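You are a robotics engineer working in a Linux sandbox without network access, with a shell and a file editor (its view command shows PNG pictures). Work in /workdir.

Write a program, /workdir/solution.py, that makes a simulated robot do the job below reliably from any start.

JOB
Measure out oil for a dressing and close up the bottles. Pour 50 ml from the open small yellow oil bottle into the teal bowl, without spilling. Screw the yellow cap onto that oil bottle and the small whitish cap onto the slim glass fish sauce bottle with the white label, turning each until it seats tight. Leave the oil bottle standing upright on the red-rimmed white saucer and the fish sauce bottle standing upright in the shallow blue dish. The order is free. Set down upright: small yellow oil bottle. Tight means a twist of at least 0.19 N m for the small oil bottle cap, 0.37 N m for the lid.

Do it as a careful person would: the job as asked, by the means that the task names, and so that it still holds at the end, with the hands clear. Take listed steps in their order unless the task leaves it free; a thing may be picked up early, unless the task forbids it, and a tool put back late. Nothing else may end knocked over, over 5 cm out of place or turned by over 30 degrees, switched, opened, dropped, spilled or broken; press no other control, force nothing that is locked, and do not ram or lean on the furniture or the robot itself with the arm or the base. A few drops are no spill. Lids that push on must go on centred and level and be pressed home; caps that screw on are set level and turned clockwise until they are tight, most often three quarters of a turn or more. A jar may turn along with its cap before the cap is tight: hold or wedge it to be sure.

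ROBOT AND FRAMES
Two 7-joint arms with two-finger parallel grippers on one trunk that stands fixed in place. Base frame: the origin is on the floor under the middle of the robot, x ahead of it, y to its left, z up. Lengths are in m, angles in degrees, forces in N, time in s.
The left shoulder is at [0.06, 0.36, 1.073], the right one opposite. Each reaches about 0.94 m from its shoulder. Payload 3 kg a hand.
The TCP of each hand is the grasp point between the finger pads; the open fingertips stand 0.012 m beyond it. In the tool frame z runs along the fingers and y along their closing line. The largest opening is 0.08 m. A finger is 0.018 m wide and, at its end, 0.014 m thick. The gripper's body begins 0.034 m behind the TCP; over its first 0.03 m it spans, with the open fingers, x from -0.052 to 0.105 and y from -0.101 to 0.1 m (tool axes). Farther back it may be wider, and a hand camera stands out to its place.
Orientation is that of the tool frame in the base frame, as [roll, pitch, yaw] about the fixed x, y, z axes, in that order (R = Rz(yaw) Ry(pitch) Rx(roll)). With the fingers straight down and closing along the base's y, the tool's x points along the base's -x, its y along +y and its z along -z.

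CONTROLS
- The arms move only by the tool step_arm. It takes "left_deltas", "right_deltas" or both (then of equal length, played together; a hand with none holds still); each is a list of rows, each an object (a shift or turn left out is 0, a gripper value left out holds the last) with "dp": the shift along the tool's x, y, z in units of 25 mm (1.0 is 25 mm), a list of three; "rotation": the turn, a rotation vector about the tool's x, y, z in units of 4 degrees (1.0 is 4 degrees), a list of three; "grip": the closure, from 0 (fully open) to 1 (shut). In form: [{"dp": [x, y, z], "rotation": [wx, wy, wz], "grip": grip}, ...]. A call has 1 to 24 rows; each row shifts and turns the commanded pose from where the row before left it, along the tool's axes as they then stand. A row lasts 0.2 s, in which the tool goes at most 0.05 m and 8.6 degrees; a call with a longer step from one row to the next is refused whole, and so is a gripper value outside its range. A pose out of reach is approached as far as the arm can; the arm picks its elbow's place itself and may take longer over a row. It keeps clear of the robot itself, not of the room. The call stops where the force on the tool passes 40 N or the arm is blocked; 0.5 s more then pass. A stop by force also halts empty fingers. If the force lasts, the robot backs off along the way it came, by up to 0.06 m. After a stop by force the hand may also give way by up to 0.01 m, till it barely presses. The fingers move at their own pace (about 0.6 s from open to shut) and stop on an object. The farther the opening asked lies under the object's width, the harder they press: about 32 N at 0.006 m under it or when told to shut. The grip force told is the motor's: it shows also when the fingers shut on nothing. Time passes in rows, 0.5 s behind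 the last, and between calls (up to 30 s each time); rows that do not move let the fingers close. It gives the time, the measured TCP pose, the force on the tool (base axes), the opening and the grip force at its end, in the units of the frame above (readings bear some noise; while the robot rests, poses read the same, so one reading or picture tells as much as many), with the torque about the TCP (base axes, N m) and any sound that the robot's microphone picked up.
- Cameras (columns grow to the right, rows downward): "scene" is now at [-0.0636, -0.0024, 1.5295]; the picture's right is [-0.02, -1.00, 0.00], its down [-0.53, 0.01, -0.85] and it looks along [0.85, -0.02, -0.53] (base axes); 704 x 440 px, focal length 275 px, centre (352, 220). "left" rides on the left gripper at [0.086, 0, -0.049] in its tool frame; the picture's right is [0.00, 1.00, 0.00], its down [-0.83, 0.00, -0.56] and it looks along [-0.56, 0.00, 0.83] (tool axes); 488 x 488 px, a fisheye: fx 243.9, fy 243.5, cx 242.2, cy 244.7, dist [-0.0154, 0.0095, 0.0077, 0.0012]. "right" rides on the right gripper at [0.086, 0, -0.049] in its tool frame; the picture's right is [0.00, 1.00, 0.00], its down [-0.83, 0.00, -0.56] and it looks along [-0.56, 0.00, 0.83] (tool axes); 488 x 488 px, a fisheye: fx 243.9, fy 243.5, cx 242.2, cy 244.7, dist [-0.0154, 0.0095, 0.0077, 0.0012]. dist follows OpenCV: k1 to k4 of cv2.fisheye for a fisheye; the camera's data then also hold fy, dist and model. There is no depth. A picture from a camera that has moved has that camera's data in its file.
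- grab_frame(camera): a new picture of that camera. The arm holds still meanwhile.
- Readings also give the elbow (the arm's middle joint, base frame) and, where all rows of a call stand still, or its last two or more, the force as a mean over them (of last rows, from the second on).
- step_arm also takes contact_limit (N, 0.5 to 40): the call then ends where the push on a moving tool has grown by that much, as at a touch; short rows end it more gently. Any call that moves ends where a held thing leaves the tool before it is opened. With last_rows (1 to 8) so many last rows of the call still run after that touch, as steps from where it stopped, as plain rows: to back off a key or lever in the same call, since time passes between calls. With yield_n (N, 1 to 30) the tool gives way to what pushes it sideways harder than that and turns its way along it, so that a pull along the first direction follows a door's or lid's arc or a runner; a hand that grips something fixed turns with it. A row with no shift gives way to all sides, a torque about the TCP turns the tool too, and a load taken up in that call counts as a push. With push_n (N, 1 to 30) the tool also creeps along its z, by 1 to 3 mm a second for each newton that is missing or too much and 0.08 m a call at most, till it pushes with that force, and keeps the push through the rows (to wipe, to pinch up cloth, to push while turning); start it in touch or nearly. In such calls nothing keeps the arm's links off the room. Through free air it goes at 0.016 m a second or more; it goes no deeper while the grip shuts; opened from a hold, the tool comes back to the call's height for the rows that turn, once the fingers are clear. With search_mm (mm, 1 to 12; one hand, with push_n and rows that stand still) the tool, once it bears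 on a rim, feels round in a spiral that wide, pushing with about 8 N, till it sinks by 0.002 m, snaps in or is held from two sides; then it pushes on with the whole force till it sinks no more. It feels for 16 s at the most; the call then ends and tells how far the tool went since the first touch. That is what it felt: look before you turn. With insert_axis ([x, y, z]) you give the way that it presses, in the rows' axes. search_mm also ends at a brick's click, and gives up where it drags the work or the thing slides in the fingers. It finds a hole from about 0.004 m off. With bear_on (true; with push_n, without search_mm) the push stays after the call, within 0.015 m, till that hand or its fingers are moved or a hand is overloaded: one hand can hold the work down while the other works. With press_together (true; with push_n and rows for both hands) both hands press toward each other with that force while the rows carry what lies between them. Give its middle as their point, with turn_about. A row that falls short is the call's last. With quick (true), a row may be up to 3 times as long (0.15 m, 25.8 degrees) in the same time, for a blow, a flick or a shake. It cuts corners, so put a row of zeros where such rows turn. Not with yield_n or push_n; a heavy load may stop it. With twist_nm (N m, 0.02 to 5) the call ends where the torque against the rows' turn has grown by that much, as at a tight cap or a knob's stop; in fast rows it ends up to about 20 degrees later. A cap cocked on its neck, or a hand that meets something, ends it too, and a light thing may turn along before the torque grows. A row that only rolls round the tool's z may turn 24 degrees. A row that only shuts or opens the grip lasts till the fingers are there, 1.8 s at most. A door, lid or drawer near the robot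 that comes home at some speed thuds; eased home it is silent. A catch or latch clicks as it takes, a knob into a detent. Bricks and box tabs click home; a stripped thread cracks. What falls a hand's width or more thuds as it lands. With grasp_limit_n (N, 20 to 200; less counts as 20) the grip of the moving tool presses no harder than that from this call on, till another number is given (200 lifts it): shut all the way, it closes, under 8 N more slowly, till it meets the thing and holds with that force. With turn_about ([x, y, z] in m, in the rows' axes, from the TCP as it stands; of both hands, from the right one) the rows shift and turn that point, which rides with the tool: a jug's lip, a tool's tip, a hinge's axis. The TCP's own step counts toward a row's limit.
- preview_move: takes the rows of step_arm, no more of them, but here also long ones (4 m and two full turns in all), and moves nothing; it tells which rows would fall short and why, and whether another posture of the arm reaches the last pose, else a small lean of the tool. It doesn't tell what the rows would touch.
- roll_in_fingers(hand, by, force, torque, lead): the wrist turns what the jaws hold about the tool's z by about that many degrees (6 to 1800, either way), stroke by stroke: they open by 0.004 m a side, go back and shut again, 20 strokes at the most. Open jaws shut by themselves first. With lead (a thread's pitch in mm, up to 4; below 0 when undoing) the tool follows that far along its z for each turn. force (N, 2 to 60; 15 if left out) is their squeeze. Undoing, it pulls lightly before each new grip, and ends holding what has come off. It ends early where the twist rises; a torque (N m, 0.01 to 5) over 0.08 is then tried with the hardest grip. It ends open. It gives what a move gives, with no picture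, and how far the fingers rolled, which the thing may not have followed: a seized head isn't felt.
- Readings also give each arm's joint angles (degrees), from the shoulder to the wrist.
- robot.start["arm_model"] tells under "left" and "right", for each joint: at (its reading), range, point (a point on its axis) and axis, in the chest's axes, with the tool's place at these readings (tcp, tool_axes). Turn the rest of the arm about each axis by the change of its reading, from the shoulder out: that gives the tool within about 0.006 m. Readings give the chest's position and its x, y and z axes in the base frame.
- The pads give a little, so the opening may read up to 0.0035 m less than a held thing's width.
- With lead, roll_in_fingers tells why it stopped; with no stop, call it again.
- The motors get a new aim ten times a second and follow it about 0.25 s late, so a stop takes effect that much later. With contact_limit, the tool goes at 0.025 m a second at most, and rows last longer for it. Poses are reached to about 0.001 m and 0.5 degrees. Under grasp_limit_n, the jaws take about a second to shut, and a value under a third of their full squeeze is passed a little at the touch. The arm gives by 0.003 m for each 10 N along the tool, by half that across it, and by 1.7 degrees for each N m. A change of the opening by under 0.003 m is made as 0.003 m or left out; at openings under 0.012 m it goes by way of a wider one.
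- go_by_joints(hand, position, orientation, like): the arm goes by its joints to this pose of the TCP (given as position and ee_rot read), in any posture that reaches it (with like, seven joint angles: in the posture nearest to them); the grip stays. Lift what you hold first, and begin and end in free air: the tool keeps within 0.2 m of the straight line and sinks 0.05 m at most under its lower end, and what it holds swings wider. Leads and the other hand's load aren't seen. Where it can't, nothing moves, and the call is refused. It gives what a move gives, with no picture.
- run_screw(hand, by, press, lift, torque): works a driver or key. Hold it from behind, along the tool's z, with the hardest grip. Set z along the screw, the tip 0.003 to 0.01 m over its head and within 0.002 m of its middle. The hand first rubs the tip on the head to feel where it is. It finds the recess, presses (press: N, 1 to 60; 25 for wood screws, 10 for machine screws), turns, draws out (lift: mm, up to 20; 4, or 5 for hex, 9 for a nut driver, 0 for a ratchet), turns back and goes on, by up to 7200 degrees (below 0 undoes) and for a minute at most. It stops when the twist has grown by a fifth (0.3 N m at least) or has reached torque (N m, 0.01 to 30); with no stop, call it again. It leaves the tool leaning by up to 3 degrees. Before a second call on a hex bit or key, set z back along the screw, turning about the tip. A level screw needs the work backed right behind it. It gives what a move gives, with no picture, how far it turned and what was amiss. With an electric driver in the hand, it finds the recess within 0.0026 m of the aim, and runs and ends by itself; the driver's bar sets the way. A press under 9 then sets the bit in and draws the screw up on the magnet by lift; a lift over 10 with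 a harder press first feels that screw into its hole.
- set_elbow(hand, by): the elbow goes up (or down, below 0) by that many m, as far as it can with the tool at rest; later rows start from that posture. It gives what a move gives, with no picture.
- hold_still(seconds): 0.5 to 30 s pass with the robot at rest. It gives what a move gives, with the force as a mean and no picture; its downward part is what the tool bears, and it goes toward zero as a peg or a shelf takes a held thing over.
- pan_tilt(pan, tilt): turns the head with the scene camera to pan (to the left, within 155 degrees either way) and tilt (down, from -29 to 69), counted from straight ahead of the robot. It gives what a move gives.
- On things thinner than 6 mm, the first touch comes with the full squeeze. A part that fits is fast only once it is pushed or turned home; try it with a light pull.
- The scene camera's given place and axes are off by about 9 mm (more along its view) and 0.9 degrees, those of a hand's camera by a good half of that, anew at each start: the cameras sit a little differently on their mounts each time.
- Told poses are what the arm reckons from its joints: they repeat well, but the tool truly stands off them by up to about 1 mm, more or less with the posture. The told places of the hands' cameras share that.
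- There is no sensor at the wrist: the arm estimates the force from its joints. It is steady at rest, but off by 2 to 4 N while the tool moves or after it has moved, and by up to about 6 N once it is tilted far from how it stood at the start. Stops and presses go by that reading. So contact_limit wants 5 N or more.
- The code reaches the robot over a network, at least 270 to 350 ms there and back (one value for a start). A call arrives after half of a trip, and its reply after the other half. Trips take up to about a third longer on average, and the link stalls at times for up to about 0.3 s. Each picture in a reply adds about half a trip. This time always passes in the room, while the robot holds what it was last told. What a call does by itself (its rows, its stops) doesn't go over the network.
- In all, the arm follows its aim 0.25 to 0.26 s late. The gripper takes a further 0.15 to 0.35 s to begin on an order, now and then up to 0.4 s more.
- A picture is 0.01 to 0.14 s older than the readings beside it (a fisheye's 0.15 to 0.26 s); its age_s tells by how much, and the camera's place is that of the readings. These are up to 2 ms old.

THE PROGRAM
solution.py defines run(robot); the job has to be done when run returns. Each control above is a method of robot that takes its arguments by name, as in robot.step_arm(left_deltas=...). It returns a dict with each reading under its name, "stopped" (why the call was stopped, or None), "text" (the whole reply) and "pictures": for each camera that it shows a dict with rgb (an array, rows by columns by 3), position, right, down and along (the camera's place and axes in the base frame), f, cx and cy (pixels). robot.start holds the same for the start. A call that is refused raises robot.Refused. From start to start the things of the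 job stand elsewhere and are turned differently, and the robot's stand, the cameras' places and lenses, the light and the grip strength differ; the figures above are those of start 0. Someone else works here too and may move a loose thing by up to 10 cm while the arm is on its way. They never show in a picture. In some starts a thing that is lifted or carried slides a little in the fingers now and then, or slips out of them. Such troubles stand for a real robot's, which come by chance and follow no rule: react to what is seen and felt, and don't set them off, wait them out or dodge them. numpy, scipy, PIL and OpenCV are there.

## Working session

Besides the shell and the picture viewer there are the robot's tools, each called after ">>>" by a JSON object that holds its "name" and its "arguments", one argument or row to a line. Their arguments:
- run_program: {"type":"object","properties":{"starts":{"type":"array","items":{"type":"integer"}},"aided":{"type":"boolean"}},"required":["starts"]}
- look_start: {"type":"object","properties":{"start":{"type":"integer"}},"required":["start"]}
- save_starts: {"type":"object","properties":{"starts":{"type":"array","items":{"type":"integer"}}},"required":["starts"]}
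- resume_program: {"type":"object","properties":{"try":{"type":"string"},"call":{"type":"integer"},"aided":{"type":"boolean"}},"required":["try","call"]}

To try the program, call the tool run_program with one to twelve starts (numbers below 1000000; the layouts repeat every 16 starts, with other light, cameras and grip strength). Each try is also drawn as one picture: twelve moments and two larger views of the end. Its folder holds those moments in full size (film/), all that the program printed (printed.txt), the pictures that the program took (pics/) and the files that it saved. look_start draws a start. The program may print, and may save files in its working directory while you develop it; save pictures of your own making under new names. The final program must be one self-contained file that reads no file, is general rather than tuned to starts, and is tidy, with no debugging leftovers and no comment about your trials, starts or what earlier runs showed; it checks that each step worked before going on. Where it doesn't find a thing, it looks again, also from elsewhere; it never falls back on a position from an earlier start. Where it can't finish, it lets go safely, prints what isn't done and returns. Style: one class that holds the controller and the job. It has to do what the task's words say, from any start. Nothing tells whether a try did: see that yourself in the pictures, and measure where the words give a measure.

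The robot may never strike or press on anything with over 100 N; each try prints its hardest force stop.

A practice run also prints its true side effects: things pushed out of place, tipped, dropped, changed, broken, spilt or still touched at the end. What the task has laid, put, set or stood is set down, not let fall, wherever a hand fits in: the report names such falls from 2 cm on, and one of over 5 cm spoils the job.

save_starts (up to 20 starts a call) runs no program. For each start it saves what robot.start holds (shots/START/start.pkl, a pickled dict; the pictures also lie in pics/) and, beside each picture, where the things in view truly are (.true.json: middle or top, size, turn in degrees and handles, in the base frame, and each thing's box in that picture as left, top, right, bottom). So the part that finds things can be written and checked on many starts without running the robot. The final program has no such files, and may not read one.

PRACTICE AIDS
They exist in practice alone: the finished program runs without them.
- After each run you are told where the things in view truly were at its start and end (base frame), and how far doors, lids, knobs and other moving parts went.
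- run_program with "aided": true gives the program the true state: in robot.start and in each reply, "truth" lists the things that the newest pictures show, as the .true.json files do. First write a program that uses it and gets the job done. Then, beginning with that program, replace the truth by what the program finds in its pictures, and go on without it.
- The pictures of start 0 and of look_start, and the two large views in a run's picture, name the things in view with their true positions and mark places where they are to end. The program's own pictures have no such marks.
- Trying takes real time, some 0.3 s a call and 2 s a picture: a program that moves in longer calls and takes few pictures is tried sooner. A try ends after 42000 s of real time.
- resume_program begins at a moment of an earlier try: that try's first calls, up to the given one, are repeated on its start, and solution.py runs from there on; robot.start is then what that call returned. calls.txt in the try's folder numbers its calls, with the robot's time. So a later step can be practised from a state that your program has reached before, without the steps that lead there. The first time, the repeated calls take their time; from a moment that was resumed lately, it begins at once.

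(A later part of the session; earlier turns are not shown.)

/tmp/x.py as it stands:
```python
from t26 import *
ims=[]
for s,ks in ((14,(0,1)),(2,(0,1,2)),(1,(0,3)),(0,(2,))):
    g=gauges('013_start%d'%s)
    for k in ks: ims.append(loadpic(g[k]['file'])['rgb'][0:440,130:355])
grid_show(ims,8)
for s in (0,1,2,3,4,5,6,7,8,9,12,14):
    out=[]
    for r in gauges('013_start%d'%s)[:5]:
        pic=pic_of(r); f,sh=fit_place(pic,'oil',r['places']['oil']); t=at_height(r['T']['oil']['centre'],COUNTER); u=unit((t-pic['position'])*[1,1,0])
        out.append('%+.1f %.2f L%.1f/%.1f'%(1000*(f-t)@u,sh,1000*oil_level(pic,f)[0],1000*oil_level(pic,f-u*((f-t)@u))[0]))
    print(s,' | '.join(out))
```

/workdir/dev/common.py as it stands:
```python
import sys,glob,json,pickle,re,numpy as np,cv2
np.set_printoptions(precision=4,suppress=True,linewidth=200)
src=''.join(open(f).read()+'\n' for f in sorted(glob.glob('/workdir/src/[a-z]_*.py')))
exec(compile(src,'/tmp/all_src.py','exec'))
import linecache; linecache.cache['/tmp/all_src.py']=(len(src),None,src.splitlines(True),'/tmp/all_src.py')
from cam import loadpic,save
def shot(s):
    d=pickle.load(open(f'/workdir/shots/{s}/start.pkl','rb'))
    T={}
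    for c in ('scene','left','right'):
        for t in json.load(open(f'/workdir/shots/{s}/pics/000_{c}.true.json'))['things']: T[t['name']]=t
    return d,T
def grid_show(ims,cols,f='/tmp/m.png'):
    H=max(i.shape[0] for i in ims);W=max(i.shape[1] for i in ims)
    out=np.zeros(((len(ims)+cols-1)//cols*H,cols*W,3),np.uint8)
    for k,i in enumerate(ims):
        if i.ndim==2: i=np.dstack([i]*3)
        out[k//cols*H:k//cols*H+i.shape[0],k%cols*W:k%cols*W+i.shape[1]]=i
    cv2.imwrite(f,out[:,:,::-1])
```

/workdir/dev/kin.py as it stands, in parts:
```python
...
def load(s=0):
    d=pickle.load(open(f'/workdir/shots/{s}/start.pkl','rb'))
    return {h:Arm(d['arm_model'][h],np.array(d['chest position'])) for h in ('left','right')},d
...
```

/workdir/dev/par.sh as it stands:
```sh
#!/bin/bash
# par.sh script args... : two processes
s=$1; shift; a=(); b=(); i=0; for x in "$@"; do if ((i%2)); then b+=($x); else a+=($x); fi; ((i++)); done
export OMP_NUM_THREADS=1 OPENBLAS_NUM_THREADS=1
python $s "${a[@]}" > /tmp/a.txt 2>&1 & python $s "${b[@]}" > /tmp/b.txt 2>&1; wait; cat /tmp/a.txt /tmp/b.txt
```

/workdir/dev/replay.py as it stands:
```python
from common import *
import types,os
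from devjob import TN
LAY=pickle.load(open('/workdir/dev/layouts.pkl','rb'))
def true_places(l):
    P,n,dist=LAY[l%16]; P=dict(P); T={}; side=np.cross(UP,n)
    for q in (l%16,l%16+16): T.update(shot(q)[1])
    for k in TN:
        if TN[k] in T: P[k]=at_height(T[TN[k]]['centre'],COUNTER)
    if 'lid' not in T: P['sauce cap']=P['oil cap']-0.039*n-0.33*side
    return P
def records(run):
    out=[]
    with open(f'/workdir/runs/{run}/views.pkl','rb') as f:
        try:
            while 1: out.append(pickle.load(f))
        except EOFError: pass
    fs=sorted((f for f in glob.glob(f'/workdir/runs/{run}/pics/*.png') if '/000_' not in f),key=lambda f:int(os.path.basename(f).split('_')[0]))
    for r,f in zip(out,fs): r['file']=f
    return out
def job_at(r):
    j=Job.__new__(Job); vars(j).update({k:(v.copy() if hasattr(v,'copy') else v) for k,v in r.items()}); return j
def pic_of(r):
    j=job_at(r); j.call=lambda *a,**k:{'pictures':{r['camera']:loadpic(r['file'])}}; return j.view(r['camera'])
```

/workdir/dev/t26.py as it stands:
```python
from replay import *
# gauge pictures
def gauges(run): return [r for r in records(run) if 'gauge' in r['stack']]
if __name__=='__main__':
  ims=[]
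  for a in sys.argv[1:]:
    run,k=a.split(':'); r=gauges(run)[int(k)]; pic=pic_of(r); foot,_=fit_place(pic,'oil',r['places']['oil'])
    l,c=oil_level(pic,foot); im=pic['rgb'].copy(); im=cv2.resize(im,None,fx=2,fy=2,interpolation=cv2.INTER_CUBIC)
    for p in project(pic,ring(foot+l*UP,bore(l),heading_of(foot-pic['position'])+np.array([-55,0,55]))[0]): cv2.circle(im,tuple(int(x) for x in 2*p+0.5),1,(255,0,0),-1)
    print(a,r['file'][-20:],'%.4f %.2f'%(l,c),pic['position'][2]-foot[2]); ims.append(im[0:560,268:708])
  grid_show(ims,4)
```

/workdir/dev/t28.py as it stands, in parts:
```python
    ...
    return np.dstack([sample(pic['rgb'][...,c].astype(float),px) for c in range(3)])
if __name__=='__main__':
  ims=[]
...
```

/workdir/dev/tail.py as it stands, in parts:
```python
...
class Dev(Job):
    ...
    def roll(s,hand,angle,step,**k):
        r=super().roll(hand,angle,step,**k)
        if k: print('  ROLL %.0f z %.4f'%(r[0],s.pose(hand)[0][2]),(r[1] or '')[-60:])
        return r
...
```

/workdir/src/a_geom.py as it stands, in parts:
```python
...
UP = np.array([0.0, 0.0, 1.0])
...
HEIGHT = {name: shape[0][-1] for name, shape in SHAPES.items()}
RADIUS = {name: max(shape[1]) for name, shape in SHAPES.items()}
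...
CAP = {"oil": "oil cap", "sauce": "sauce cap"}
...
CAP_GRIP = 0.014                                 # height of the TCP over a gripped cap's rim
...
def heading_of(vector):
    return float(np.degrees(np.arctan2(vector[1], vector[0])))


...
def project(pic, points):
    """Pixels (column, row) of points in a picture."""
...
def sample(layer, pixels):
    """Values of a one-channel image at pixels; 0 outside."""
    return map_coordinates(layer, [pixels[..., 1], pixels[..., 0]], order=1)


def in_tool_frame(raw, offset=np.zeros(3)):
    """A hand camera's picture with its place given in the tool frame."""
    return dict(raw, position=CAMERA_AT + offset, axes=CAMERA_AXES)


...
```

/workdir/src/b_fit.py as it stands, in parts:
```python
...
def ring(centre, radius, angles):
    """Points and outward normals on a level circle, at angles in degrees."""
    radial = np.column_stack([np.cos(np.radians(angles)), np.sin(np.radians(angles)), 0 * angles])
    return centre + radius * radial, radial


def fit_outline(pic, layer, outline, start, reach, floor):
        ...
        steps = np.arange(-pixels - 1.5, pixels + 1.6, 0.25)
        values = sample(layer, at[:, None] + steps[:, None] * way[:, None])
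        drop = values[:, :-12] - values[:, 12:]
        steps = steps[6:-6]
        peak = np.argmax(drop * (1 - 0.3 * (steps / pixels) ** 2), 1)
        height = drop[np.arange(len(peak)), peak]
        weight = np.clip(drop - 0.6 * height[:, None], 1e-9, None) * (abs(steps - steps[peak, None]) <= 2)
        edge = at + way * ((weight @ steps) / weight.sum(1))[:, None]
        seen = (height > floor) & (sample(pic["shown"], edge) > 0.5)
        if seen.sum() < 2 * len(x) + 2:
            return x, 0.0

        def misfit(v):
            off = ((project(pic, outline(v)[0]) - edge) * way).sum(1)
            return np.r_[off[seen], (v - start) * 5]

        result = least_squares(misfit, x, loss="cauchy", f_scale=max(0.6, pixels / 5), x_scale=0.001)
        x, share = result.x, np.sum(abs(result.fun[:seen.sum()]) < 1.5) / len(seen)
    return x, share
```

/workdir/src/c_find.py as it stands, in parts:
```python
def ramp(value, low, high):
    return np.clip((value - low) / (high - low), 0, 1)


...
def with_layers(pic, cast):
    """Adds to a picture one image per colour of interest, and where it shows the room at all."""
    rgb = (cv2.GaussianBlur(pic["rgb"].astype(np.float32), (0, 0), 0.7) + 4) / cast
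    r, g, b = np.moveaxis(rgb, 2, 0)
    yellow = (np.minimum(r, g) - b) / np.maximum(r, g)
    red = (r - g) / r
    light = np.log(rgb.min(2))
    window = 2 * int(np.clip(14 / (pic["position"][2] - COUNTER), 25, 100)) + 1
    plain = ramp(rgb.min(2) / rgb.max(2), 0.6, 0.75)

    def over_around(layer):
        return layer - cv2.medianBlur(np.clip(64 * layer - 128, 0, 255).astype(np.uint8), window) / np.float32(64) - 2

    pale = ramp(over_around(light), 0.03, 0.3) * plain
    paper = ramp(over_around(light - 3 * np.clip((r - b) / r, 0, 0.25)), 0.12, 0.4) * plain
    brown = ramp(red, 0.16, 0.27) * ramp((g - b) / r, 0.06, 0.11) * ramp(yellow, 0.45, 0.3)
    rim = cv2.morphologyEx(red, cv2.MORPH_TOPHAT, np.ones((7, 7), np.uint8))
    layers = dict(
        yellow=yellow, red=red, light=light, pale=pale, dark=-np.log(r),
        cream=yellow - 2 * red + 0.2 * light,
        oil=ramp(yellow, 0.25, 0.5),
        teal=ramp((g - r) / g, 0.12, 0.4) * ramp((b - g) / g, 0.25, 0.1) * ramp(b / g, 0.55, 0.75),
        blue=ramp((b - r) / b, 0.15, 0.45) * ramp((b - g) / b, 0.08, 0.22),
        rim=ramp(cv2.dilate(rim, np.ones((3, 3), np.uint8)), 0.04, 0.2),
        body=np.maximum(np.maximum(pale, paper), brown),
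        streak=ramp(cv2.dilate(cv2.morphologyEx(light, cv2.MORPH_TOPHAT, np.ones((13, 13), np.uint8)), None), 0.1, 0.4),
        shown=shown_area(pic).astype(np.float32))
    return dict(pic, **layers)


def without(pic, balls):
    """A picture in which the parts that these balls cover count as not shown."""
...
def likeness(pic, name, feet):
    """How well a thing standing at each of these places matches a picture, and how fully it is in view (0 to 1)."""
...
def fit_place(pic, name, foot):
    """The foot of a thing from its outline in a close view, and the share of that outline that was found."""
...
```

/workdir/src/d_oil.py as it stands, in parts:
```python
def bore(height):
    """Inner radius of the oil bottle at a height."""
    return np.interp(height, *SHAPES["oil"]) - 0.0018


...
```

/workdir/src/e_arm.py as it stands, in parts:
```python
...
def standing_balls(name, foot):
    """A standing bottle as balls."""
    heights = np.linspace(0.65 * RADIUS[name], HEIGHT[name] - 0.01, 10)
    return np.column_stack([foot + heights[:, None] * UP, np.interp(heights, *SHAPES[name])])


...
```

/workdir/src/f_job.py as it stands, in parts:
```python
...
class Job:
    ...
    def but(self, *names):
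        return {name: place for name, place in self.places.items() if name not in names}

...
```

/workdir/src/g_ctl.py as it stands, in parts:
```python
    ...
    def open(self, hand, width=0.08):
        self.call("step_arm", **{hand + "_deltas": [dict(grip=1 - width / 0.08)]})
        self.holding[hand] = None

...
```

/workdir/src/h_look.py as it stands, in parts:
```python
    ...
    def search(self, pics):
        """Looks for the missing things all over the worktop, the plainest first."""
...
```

View /tmp/m.png

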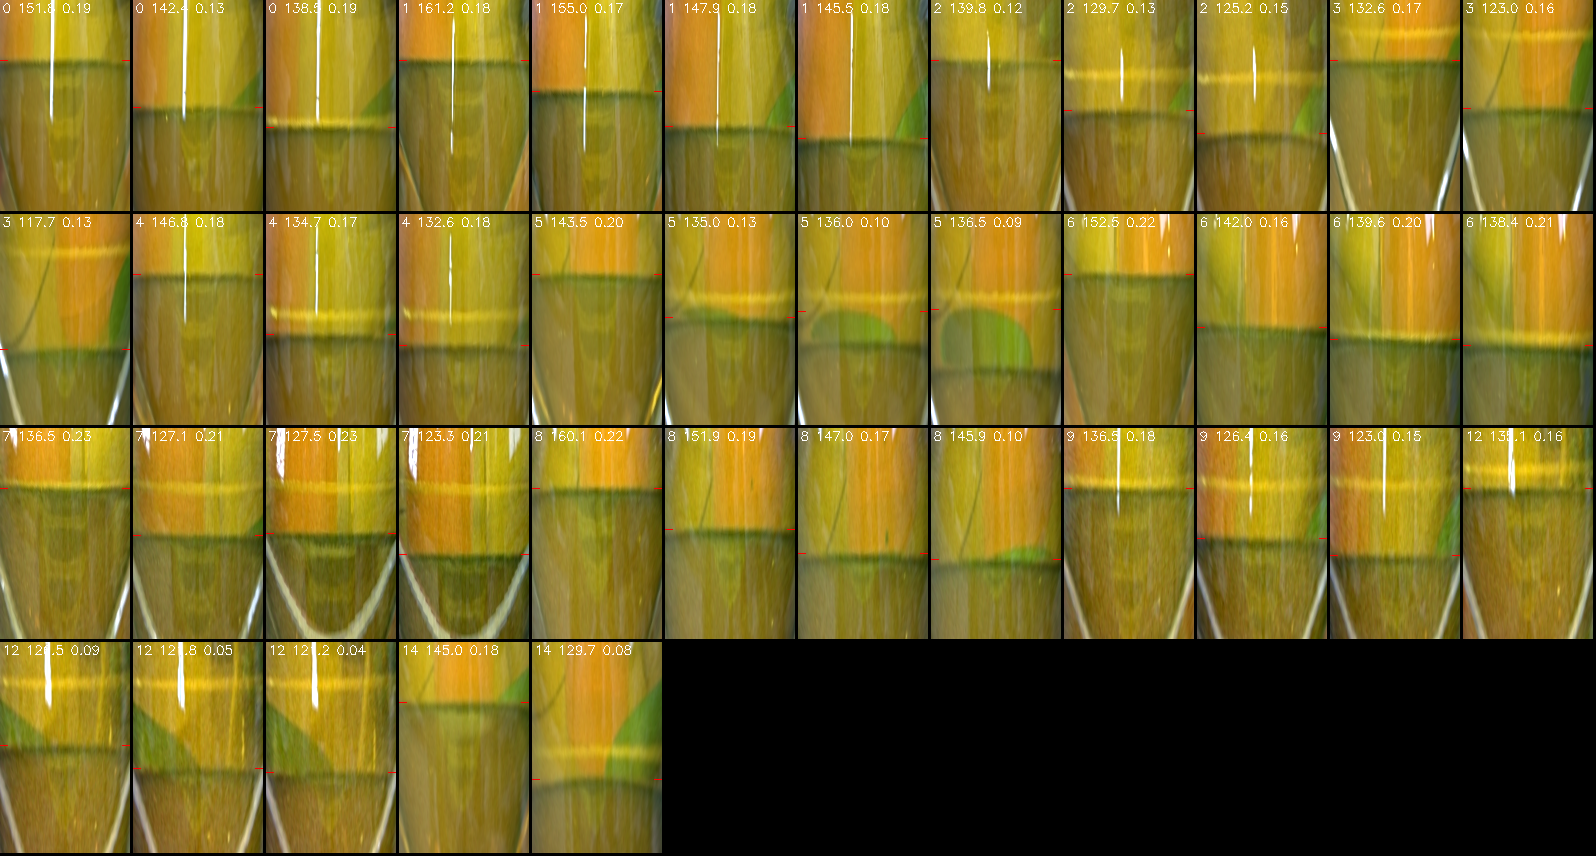

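```bash
cd /workdir/dev; cp /tmp/x.py x.py; python x.py
```

```text
0 -0.5 0.92 L151.8/151.6 | +0.2 0.94 L142.4/142.5 | -0.1 0.95 L138.5/138.4
1 -0.7 0.89 L161.2/160.9 | +0.2 0.92 L155.0/155.1 | -0.1 0.89 L147.9/147.8 | +1.0 0.81 L145.5/145.9
2 -0.6 0.82 L139.8/139.6 | +3.0 0.84 L129.7/130.8 | +4.3 0.85 L125.2/127.0
3 -1.1 0.67 L132.6/132.2 | +0.9 0.68 L123.0/123.4 | +2.7 0.67 L117.7/118.9
4 -0.1 0.85 L146.8/146.8 | -0.9 0.91 L134.7/134.4 | -0.7 0.88 L132.6/132.3
5 -1.3 0.82 L143.5/143.1 | -0.9 0.81 L135.0/134.6 | -1.3 0.82 L136.0/135.6 | -1.2 0.82 L136.5/136.1 | -0.7 0.81 L136.6/136.3
6 -1.3 0.67 L152.5/152.1 | +0.5 0.66 L142.0/142.3 | -0.2 0.64 L139.6/139.5 | -0.7 0.60 L138.4/138.1
7 -0.3 0.50 L136.5/136.4 | -0.3 0.49 L127.1/127.0 | -1.2 0.61 L127.5/127.1 | -1.4 0.60 L123.3/122.8 | -1.4 0.61 L122.8/122.3
8 -0.9 0.82 L160.1/159.8 | -0.9 0.84 L151.9/151.5 | -0.6 0.84 L147.0/146.7 | -1.3 0.83 L145.9/145.3
9 -1.6 0.65 L136.5/136.0 | -0.3 0.58 L126.4/126.3 | -1.5 0.66 L123.0/122.4
12 -1.0 0.85 L135.1/134.7 | -0.4 0.88 L126.5/126.3 | -0.3 0.85 L121.8/121.7 | -0.5 0.88 L121.2/121.0
14 -1.1 0.75 L145.0/144.6 | +4.9 0.72 L129.7/131.8
```

View /tmp/m.png

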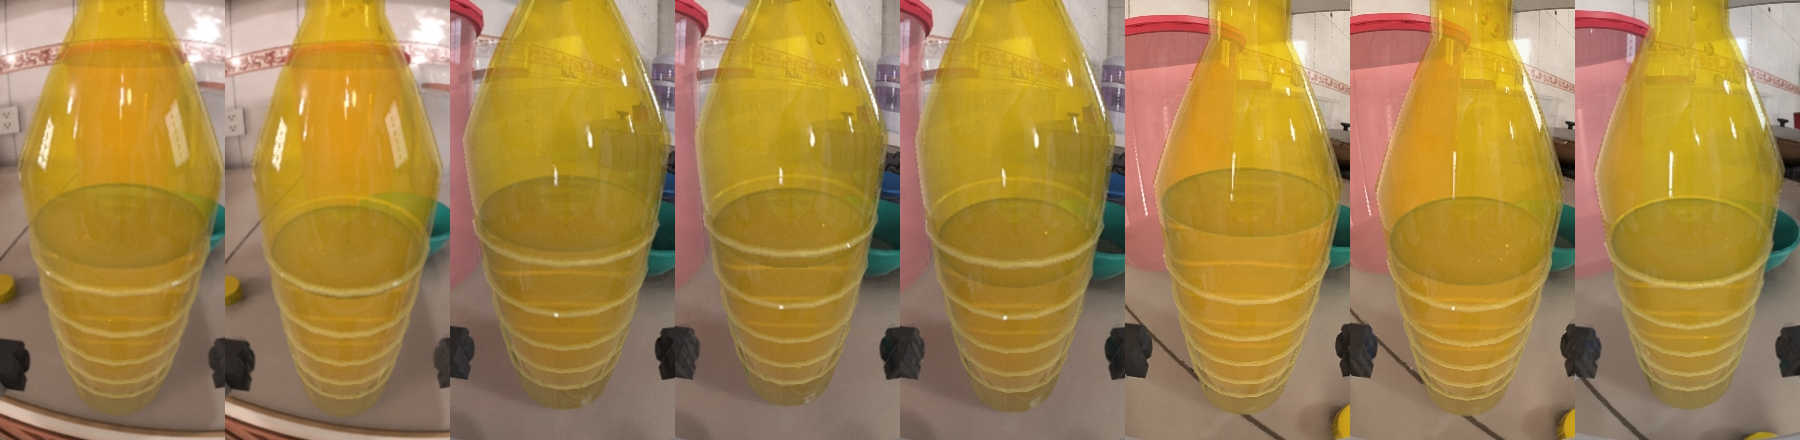

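```bash
cd /workdir; sed -n '44,53p' runs/013_start4/calls.txt | cut -c1-150; cp solution.py /tmp/sol_dev.py; cat > solution.py <<'E'
import numpy as np
def run(robot):
    def show(r):
        p=robot.grab_frame(camera='left')
        t=[t for t in p['truth'] if t['name']=='fish sauce bottle']
        print(r['left_gripper_width'],r['left_finger_force'],r['left_force'],r['left_torque'],r['left_position'],[(x['centre'],x.get('tilt')) for x in t])
    show(robot.start)
    for w in (0.026,0.032,0.04,0.05,0.065,0.08):
        show(robot.step_arm(left_deltas=[dict(grip=1-w/0.08)]))
E
```

```text
44 62.9 s step_arm
45 63.2 s grab_frame
46 63.8 s grab_frame
47 65.3 s step_arm
48 69.7 s step_arm
49 71.3 s step_arm
50 72.9 s step_arm
51 74.3 s step_arm
52 74.6 s grab_frame
53 77.9 s step_arm
```

>>> {"name": "resume_program", "arguments": {
  "try": "013_start4",
  "call": 48,
  "aided": true
}}

```text
start 4: the program ran to its end; ended at 82 s after 13 calls; force stops 0; side effects: none; picture: runs/014_start4/film.png
truly, at the start (base frame, m): fish sauce bottle middle [0.625, -0.229, 1.004], turned -83.0 degrees; shallow dish middle [0.814, -0.201, 0.935], turned 130.0 degrees; small oil bottle middle [0.787, 0.186, 1.043], turned -78.0 degrees; cheese bowl middle [0.807, 0.047, 0.948], turned -86.0 degrees; saucer middle [0.624, 0.559, 0.927], turned 38.0 degrees; small oil bottle cap middle [0.662, 0.231, 0.927], turned -86.0 degrees; tall tub lid middle [0.998, 0.167, 1.196], turned -86.0 degrees; lid middle [0.648, -0.101, 0.929], turned -86.0 degrees; small blue glass middle [0.999, 0.283, 1.514], turned -86.0 degrees
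truly, at the end (base frame, m): fish sauce bottle middle [0.617, 0.036, 1.004], turned -81.0 degrees; shallow dish middle [0.814, -0.201, 0.935], turned 130.0 degrees; small oil bottle middle [0.787, 0.186, 1.043], turned -78.0 degrees; cheese bowl middle [0.807, 0.047, 0.948], turned -86.0 degrees; saucer middle [0.624, 0.559, 0.927], turned 38.0 degrees; lid middle [0.648, -0.101, 0.929], turned -86.0 degrees; small oil bottle cap middle [0.662, 0.231, 0.927], turned -86.0 degrees; tall plastic tub middle [0.998, 0.167, 1.056], turned -86.0 degrees; tall tub lid middle [0.998, 0.167, 1.196], turned -86.0 degrees; annatto tub middle [1.034, -0.026, 1.163], turned -86.0 degrees; annatto tub lid middle [1.034, -0.026, 1.191], turned -86.0 degrees
truly, parts that move: igniter button slides from 0 (shut) to 4 (open) mm: -0 at the start, -0 to -0 on the way, -0 at the end; back left burner knob turns from 0 (shut) to 180 (open) degrees: 0 at the start, 0 to 0 on the way, 0 at the end; front left burner knob turns from 0 (shut) to 180 (open) degrees: 0 at the start, 0 to 0 on the way, 0 at the end
0.0216 33.4 [-3.9, -1.2, -0.8] [-0.28, 0.07, 0.07] [0.6212, 0.0387, 1.0506] [([0.621, 0.037, 1.004], 0)]
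0.0257 0.1 [-3.4, -1.7, -0.5] [-0.24, 0.17, 0.23] [0.6209, 0.0386, 1.0507] [([0.619, 0.037, 1.004], 1)]
0.0316 0.1 [-3.0, -1.5, -0.7] [-0.24, 0.17, 0.21] [0.621, 0.0387, 1.0506] [([0.617, 0.036, 1.004], 0)]
0.0397 0.0 [-3.2, -1.5, -0.6] [-0.23, 0.17, 0.23] [0.621, 0.0387, 1.0506] [([0.617, 0.036, 1.004], 0)]
0.0497 0.1 [-3.1, -1.5, -0.7] [-0.24, 0.17, 0.22] [0.621, 0.0387, 1.0506] [([0.617, 0.036, 1.004], 0)]
0.0645 0.1 [-3.1, -1.6, -0.7] [-0.25, 0.17, 0.23] [0.621, 0.0387, 1.0506] [([0.617, 0.036, 1.004], 0)]
0.0797 0.1 [-3.2, -1.5, -0.7] [-0.25, 0.17, 0.23] [0.621, 0.0387, 1.0506] [([0.617, 0.036, 1.004], 0)]
```

```bash
cd /workdir; cp /tmp/sol_dev.py solution.py; for s in 1 3 7; do grep -B2 "TRACK.*(\[" runs/013_start$s/log.txt | grep -v '^--\|INHAND' | sed 's/0\././g' | cut -c1-170; done; grep SEARCH runs/013_start1/log.txt | tail -2; grep -h "FIT dish\|FIT saucer" runs/013_start*/log.txt | uniq | sed 's/  FIT //; s/ \+/ /g' | tr '\n' ';'
```

```text
391 pic left
392 pic right
  TRACK | bowl .78 | dish .43<.72@38 | sauce .75 | (['dish'], [])
400 pic left
401 pic right
  TRACK | bowl .89 | dish .51<.88@40 | sauce .95 | (['dish'], [])
231 pic left
232 pic right
  TRACK | bowl .53<.77@28 | oil .81 | dish .80 | saucer .54<.59@18 | sauce .97 | sauce cap .70 | (['bowl'], [])
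441 pic left
442 pic right
  TRACK | bowl .67? | dish .45<.79@24 | sauce .65 | (['dish'], [])
458 pic left
459 pic right
  TRACK | bowl .63<.75@16 | dish .57<.88@24 | sauce .62 | (['dish'], [])
  SEARCH | sauce 0.33/0.24 [-0.9  0.8]
  SEARCH | sauce 0.35/0.25 [-0.9  0.8]
saucer [-0.1 1.6] 1.00;saucer [0.2 1.4] 0.72;dish [0.5 2.8] 0.69;dish [0.3 2.9] 0.69;dish [ 2.5 -3.8] 0.67;dish [ 3.1 -4.5] 0.45;dish [0.7 1.6] 0.71;dish [0.5 1.9] 0.71;saucer [-1.1 1. ] 1.00;saucer [-0.7 1. ] 0.72;dish [-2.1 6.2] 0.73;dish [-3.5 6.3] 0.69;dish [-3. 5.8] 0.71;dish [-3. 5.8] 0.69;dish [-3.3 6.4] 0.69;dish [-3.2 6.4] 0.67;dish [-3.2 5.9] 0.67;saucer [-0.9 0. ] 1.00;saucer [-0.9 0.2] 0.70;dish [-0.2 2.8] 0.71;dish [-0.6 3.2] 0.69;dish [-0.5 2.9] 0.69;dish [-0.7 3. ] 0.73;dish [-0.7 2.7] 0.73;dish [-0.4 2.8] 0.69;dish [-0.3 2.9] 0.73;dish [-0.3 2.9] 0.69;dish [-0.8 3.1] 0.43;dish [0.8 4.2] 0.80;dish [-0.1 5. ] 0.69;saucer [-1. -1.] 1.00;saucer [-0.9 -0.9] 0.73;dish [ 4.5 -0. ] 0.43;dish [ 4.7 -0.2] 0.41;saucer [-2. 0.8] 1.00;saucer [-2.1 0.7] 0.70;dish [0.4 0.3] 0.69;dish [0.1 0.7] 0.69;dish [-0.3 0.6] 0.67;dish [0.5 1.6] 0.43;dish [0.8 0.3] 0.69;dish [0.6 0.6] 0.69;saucer [-0.6 1.7] 1.00;saucer [-0.5 1.7] 0.72;dish [1.7 1.7] 0.51;dish [2. 1.8] 0.53;dish [ 2.2 -0.7] 0.45;dish [1.5 3.8] 0.67;dish [1.5 3.8] 0.43;saucer [0.5 1. ] 1.00;saucer [0.6 0.8] 0.72;saucer [-2.5 1. ] 0.55;saucer [-2.5 1. ] 0.53;saucer [-2.6 1.4] 0.57;saucer [-2.4 1.7] 0.53;dish [3.3 3.9] 0.71;dish [2.8 4.4] 0.69;dish [2.8 4.4] 0.67;dish [2.8 4.5] 0.69;dish [3.4 2.9] 0.51;dish [ 1.2 -3.3] 0.43;saucer [-0. 1.9] 1.00;saucer [0.2 1.9] 0.72;dish [3.3 2.9] 0.71;dish [2.9 3.5] 0.69;dish [3.8 3.6] 0.41;dish [2. 1.5] 0.76;dish [1.7 2.1] 0.73;dish [2.5 2.1] 0.47;saucer [-1.9 3.7] 0.82;saucer [-1.4 3.7] 0.62;
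```

```bash
cd /workdir/dev; cat > x.py <<'E'
from replay import *
ims=[]
for s,n,name in ((3,392,'dish'),(7,232,'bowl'),(7,442,'dish'),(4,11,'saucer')):
    R=[r for r in records('013_start%d'%s) if n-2<=r['n']<=n]; j=job_at(R[-1]); f=j.places[name][None]
    for r in R:
        pic=pic_of(r); b=[standing_balls(o,p)+[0,0,0,.004] for o,p in j.but(name).items() if o in CAP]; pic=without(pic,np.reshape(b,(-1,4)))
        print(s,r['camera'],np.round(likeness(pic,name,f),2).ravel(),'%.2f'%np.linalg.norm(f-pic['position']),end=' | ')
        im=(pic['rgb']*(0.5+0.5*pic['shown'][...,None])).astype(np.uint8); c=project(pic,f[0]).astype(int)
        for p in project(pic,ring(f[0]+HEIGHT[name]*UP,RADIUS[name],np.arange(0,360,30))[0]): cv2.circle(im,tuple(int(x) for x in p),1,(255,255,0),-1)
        im=np.pad(im,((300,300),(300,300),(0,0))); c=np.clip(c,-100,600)+300; ims.append(im[c[1]-90:c[1]+90,c[0]-100:c[0]+100])
    print()
grid_show(ims,6)
E
python x.py
```

```text
3 scene [0. 0.] 1.16 | 3 left [0.4 1. ] 1.02 | 3 right [0. 0.] 0.44 | 
7 scene [0.51 0.42] 1.02 | 7 left [0.36 1.  ] 0.55 | 7 right [0.82 0.79] 0.76 | 
7 scene [-0.01  0.  ] 1.07 | 7 left [0.31 1.  ] 0.87 | 7 right [0. 0.] 0.40 | 
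4 scene [-0.03  0.  ] 1.07 | 4 left [-0.03  0.  ] 0.81 | 4 right [0.07 1.  ] 1.13 | 
```

View /tmp/m.png

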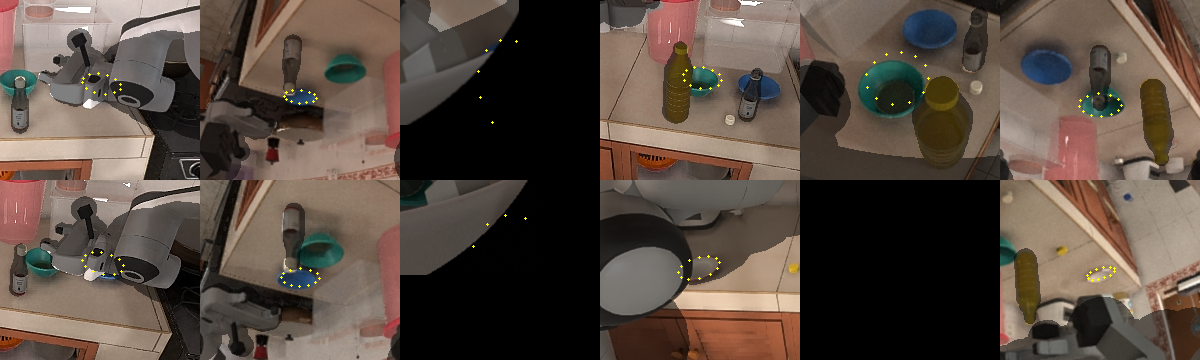

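```bash
cd /workdir/dev; cat > t29.py <<'E'
from replay import *
# search for each thing afresh in every survey of a run
def surveys(run):
    R=[r for r in records(run) if r['stack'][-4:-2]==['survey','views'] or r['stack'][-5:-3]==['survey','views']]
    return [R[i:i+3] for i in range(0,len(R)-2,3)]
if __name__=='__main__':
  for run in sys.argv[1:]:
    out=[]
    for R in surveys(run)[:9]:
        j=job_at(R[-1]); name='sauce'
        if ('stand',name) not in j.to_do: continue
        pics=[pic_of(r) for r in R]; true=j.places.pop(name); j.missing={name}; m=j.match
        def match(name,pics,feet,*a):
            res=m(name,pics,feet,*a); sc=res[0]; near=np.linalg.norm((feet-true)[:,:2],axis=1)<0.03
            out.append('%s%.2f/%.2f'%('c' if name in j.caps_on else '',sc[near].max(),sc[~near].max())); return res
        j.match=match; j.search(pics)
    print(run,' '.join(out).replace('0.','.'),flush=True)
E
./par.sh t29.py 013_start{0,1,2,3,4,6,7,8,9,12,14}; cat > x.py <<'E'
from t29 import *
ims=[]
for s,k in ((1,0),(1,2),(12,6)):
    R=surveys('013_start%d'%s)[k]; f=R[-1]['places']['sauce']
    for r in R:
        pic=pic_of(r); c=project(pic,f+0.08*UP).astype(int)+100
        for im in (pic['rgb'],(255*np.dstack([pic['body'],pic['streak'],pic['streak']])).astype(np.uint8)):
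            im=np.pad(im,((100,100),(100,100),(0,0))); ims.append(cv2.resize(im[c[1]-45:c[1]+45,c[0]-40:c[0]+40],None,fx=2.5,fy=2.5))
grid_show(ims,6)
E
python x.py
```

```text
013_start0 .95/.52 1.04/.37 1.03/.39 .94/.37 .89/.67 c.58/.35 c.57/.34
013_start2 .82/.35 .83/.37 c.60/.36 c.69/.32 c.69/.53 c.67/.55 c.69/.29 c.71/.31 c.73/.32
013_start4 .67/.48 .85/.43 .87/.39 c.83/.42 c.66/.44 c.79/.64 c.71/.61 c.74/.65 c.71/.58
013_start7 1.03/.37 1.00/.41 1.00/.38 1.01/.39 .80/.36 .87/.32 c.90/.34 c.88/.37 c.91/.35
013_start9 .94/.38 .94/.38 .93/.40 c.55/.38
013_start14 .49/.48 .61/.39 .73/.46 .95/.46 c.98/.48 c1.01/.42 c.96/.46 c.98/.42 c.96/.45
013_start1 .78/.36 c.42/.33 c.41/.35 c.41/.32 c.47/.34 c.48/.35
013_start3 .98/.32 .99/.34 1.05/.32 .89/.28 .90/.26 c.85/.29 c.84/.34 c.88/.34
013_start6 c.95/.34
013_start8 1.02/.37 1.02/.41 1.00/.43 1.00/.36 1.01/.38 c.69/.36
013_start12 .91/.40 .69/.44 .67/.42 1.00/.37 1.05/.40 c.64/.36 c.61/.35 c.62/.39 c.63/.38
```

View /tmp/m.png

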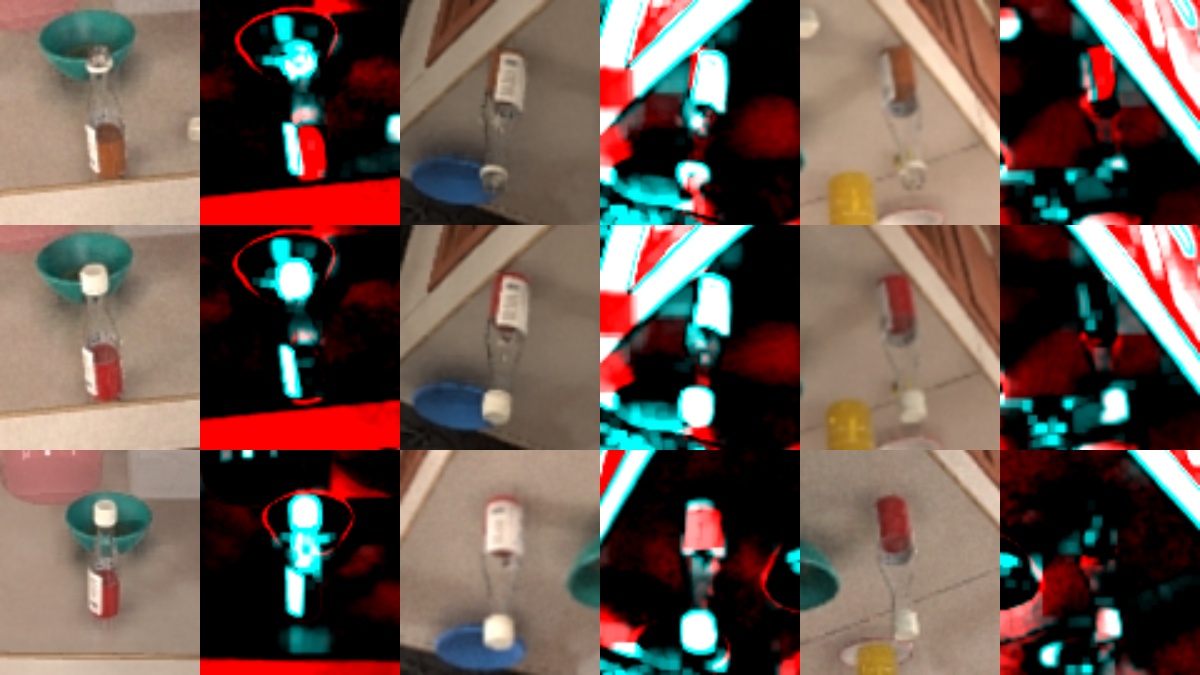

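```bash
cd /workdir; python - <<'E'
import re
def sub(f,a,b,c=1):
    t=open('src/'+f).read(); assert a in t,(f,a); open('src/'+f,'w').write(t.replace(a,b) if c==0 else t.replace(a,b,c))
sub('c_find.py','''    brown = ramp(red, 0.16, 0.27) * ramp((g - b) / r, 0.06, 0.11) * ramp(yellow, 0.45, 0.3)
''','''    brown = ramp(red, 0.16, 0.27) * ramp((g - b) / r, 0.06, 0.11) * ramp(yellow, 0.45, 0.3)
    crimson = ramp(red, 0.38, 0.5) * ramp(yellow, 0.2, 0.12)
''')
sub('c_find.py','body=np.maximum(np.maximum(pale, paper), brown),','body=np.max([pale, paper, brown, crimson], 0),')
sub('b_fit.py','''        seen = (height > floor) & (sample(pic["shown"], edge) > 0.5)
''','''        shown = sample(pic["shown"], edge) > 0.5
        seen = shown & (height > floor)
''')
sub('b_fit.py','/ len(seen)','/ max(shown.sum(), 0.65 * len(shown))')
E
cat > dev/sub.py <<'E'
def sub(f,a,b,c=1):
    f='/workdir/'+(f if '/' in f else 'src/'+f); t=open(f).read(); assert a in t,(f,a); open(f,'w').write(t.replace(a,b) if c==0 else t.replace(a,b,c))
def fn(f,name,new):
    "replace a whole function"
    import re
    f='/workdir/src/'+f; t=open(f).read(); m=re.search(r'^( *)def %s\('%name,t,re.M); ind=m[1]
    e=re.search(r'\n\n+(?=%s\S|\S)'%ind,t[m.start():]); end=m.start()+e.start() if e else len(t.rstrip('\n'))
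    open(f,'w').write(t[:m.start()]+new.strip('\n')+t[end:] if new else t[:m.start()]+t[end:].lstrip('\n'))
E
cd dev; cat > t30.py <<'E'
from replay import *
# first survey margins, without and with the scene picture
for run in sys.argv[1:]:
    R=records(run); first=[r for r in R[:6] if 'survey' in r['stack'] and 'peek' not in r['stack']]; j=job_at(R[len(first)]); out=[]
    hand=[pic_of(r) for r in first if r['camera']!='scene']; sc=[pic_of(dict(first[-1],scene_turn=j.scene_turn))]
    for name in ('sauce','sauce cap'):
      for pics in (hand,hand+sc,hand+sc*3):
        j=job_at(R[len(first)]); true=true_places(int(run.split('start')[1]))[name]
        for k in ('sauce cap','oil cap',name): j.places.pop(k,0)
        if name!='sauce': j.places['sauce']=true_places(int(run.split('start')[1]))['sauce']
        j.missing={name}; m=j.match
        def match(name,pics,feet,*a):
            res=m(name,pics,feet,*a); s=res[0]; near=np.linalg.norm((feet-true)[:,:2],axis=1)<0.035
            out.append('%.2f/%.2f'%(s[near].max(),s[~near].max())); return res
        j.match=match; j.search(pics)
      out.append('|')
    print(run[:3],run[9:],' '.join(out).replace('0.','.'),flush=True)
E
./par.sh t30.py $(cd ../runs; ls -d 012* 013*); python t29.py 013_start{1,9,14}
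```

```text
012 11 .96/.38 .96/.37 .96/.36 | .74/.22 .71/.21 .69/.29 |
012 13 .73/.32 .75/.21 .77/.19 | .55/.28 .56/.28 .57/.27 |
012 17 .66/.41 .68/.36 .71/.37 | .84/.30 .86/.28 .89/.30 |
012 2 .94/.30 .93/.24 .93/.23 | .77/.25 .76/.26 .75/.29 |
012 24 .99/.36 .99/.23 .99/.26 | .88/.35 .88/.29 .90/.28 |
012 30 .84/.22 .87/.20 .91/.22 | .92/.32 .93/.25 .93/.29 |
013 0 .97/.32 .98/.25 1.00/.24 | .81/.27 .82/.25 .84/.25 |
013 12 .87/.33 .89/.32 .91/.31 | .86/.36 .86/.35 .86/.34 |
013 2 .94/.29 .93/.25 .92/.23 | .78/.24 .76/.26 .74/.28 |
013 4 .77/.45 .76/.35 .77/.29 | .73/.39 .73/.32 .73/.27 |
013 6 .98/.27 .98/.25 .97/.23 | .71/.22 .74/.22 .77/.28 |
013 8 1.04/.31 1.03/.26 1.03/.28 | .79/.27 .81/.25 .84/.28 |
012 12 .84/.34 .86/.33 .89/.32 | .86/.28 .86/.27 .86/.31 |
012 15 .98/.29 .99/.25 1.01/.26 | .67/.31 .70/.27 .75/.28 |
012 19 .97/.22 1.00/.22 1.05/.24 | .86/.24 .87/.22 .88/.24 |
012 21 .75/.25 .75/.24 .74/.24 | .77/.23 .78/.22 .80/.27 |
012 26 .83/.33 .87/.33 .93/.32 | .52/.25 .43/.25 .33/.25 |
012 4 .79/.43 .78/.33 .77/.28 | .72/.33 .72/.28 .72/.26 |
013 1 .83/.27 .84/.25 .84/.34 | .88/.27 .88/.25 .88/.25 |
013 14 .67/.23 .71/.22 .76/.21 | .90/.39 .91/.30 .91/.27 |
013 3 1.03/.28 1.05/.27 1.07/.27 | .92/.28 .91/.26 .91/.25 |
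013 5 .82/.27 .79/.23 .75/.22 | .78/.30 .79/.25 .81/.29 |
013 7 .90/.26 .91/.22 .93/.21 | .80/.26 .82/.22 .85/.27 |
013 9 .95/.29 .96/.20 .97/.22 | .84/.30 .86/.25 .88/.28 |
013_start1 .78/.36 c.71/.33 c.71/.35 c.69/.32 c.76/.34 c.78/.35
013_start9 .94/.38 .94/.38 .93/.40 c.87/.38
013_start14 .49/.48 .61/.39 .73/.46 .95/.46 c.98/.48 c1.01/.42 c.96/.46 c.98/.42 c.96/.45
```

```bash
cd /workdir/dev; cat > x.py <<'E'
from t26 import *
D=[]
for s in (0,1,2,3,4,5,6,7,8,9,12,14):
    for k,r in enumerate(gauges('013_start%d'%s)[:9]):
        pic=pic_of(r); f,sh=fit_place(pic,'oil',r['places']['oil']); D.append((s,k,{a:b for a,b in pic.items() if a=='rgb' or np.size(b)<20},f))
pickle.dump(D,open('/tmp/g.pkl','wb'))
E
python x.py; cat > t31.py <<'E'
from common import *
D=pickle.load(open('/tmp/g.pkl','rb'))
def prof(pic,foot,v):
    step=0.0001; rgb=cv2.GaussianBlur(pic["rgb"].astype(np.float32), (0, 0), 0.7) + 4
    levels = np.arange(0.05, min(0.21, pic["position"][2] - foot[2]), step)
    radial = ring(np.zeros(3), 1.0, heading_of(foot - pic["position"]) + np.linspace(-v['span'], v['span'], 61))[0]
    px=project(pic, foot + levels[:, None, None] * UP + bore(levels)[:, None, None] * radial)
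    d=sample(-np.log(rgb[...,0])*v['r']-np.log(rgb[...,1])*(1-v['r']),px)
    d=cv2.blur(d,(5,1))
    above=np.max([np.roll(d,-k,0) for k in range(*v['ab'],5)],0); below=np.roll(d,25,0)
    c=np.quantile(d-above+v['ridge']*np.minimum(d-below,d-above),v['q'],axis=1); c[-60:]=c[:25]=0
    return levels,c
base=dict(span=55,r=1,ab=(20,60),q=.35,ridge=0)
ref=None
for ch in (dict(r=.3,span=70,ridge=1,q=.3),{},dict(r=.5),dict(r=0),dict(r=.5,span=70),dict(r=.5,span=70,q=.25),dict(r=.5,span=70,q=.25,ridge=1),dict(r=.5,span=70,q=.35,ridge=1),dict(r=.5,span=70,q=.25,ridge=1,ab=(15,45)),dict(r=.5,span=70,q=.25,ridge=2,ab=(20,45)),dict(r=.3,span=70,q=.25,ridge=1,ab=(20,45))):
    v=dict(base,**ch); P=[prof(p,f,v) for s,k,p,f in D]
    if ref is None: ref=[l[c.argmax()] for l,c in P]; print([round(x*1000,1) for x,d in zip(ref,D) if d[0]==5])
    M=np.array([(c[abs(l-t)<.002].max(),c[abs(l-t)>.003].max()) for (l,c),t in zip(P,ref)]); o=np.argsort(-M[:,1]/M[:,0])[:4]
    print(ch,'min true %.3f max false %.3f'%(M[:,0].min(),M[:,1].max()),[(D[i][0],D[i][1],round(float(M[i,1]/M[i,0]),2)) for i in o])
E
python t31.py | sed 's/np.float64//g'
```

```text
[(142.2), (133.8), (128.8), (124.0), (117.6), (114.6), (108.9), (98.0), (93.8)]
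{'r': 0.3, 'span': 70, 'ridge': 1, 'q': 0.3} min true 0.023 max false 0.019 [(5, 7, 0.84), (5, 8, 0.23), (5, 6, 0.19), (5, 3, 0.14)]
{} min true 0.022 max false 0.107 [(5, 7, 2.78), (5, 8, 1.91), (5, 3, 1.56), (5, 4, 1.54)]
{'r': 0.5} min true 0.024 max false 0.063 [(5, 7, 1.41), (5, 6, 0.82), (5, 2, 0.74), (5, 8, 0.73)]
{'r': 0} min true 0.022 max false 0.025 [(5, 7, 1.06), (5, 6, 0.64), (5, 8, 0.33), (14, 1, 0.19)]
{'r': 0.5, 'span': 70} min true 0.032 max false 0.031 [(5, 7, 0.79), (5, 6, 0.61), (5, 8, 0.44), (5, 4, 0.44)]
{'r': 0.5, 'span': 70, 'q': 0.25} min true 0.014 max false 0.023 [(5, 7, 1.07), (5, 3, 0.65), (5, 4, 0.52), (5, 2, 0.49)]
{'r': 0.5, 'span': 70, 'q': 0.25, 'ridge': 1} min true 0.012 max false 0.015 [(5, 7, 1.16), (5, 8, 0.22), (5, 6, 0.15), (5, 4, 0.1)]
{'r': 0.5, 'span': 70, 'q': 0.35, 'ridge': 1} min true 0.036 max false 0.025 [(5, 7, 0.71), (5, 8, 0.31), (5, 6, 0.23), (5, 4, 0.19)]
{'r': 0.5, 'span': 70, 'q': 0.25, 'ridge': 1, 'ab': (15, 45)} min true 0.028 max false 0.037 [(5, 7, 1.28), (5, 8, 0.73), (5, 6, 0.52), (12, 2, 0.15)]
{'r': 0.5, 'span': 70, 'q': 0.25, 'ridge': 2, 'ab': (20, 45)} min true 0.036 max false 0.051 [(5, 7, 1.41), (5, 8, 0.75), (5, 6, 0.43), (2, 2, 0.11)]
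{'r': 0.3, 'span': 70, 'q': 0.25, 'ridge': 1, 'ab': (20, 45)} min true 0.036 max false 0.053 [(5, 7, 1.47), (5, 8, 0.79), (5, 6, 0.63), (12, 2, 0.26)]
```

```bash
cd /workdir/dev; cat > t32.py <<'E'
from replay import *
def necks(run): return [r for r in records(run) if 'seat_cap' in r['stack']]
if __name__=='__main__':
  ims=[]
  for s,ks in ((4,(0,1,2,3,4,5)),(12,(0,1,2,3))):
    N=necks('013_start%d'%s)
    for k in ks:
        r=N[k]; h=r['camera']; pic=in_tool_frame(pic_of(r),r['offsets'][h]); cap=r['holding'][h]; im=cv2.resize(pic['rgb'],None,fx=1.5,fy=1.5)
        P=np.vstack([ring((CAP_GRIP-HEIGHT[cap])*UP,RADIUS[cap],np.arange(120,241,15))[0],ring(CAP_GRIP*UP,RADIUS[cap],np.arange(-60,61,15))[0]])
        for p in project(pic,P): cv2.circle(im,tuple(int(x) for x in 1.5*p+.5),1,(255,0,0),-1)
        ims.append(im[230:520,230:500])
  grid_show(ims,5)
E
python t32.py
```

```text
(no output)
```

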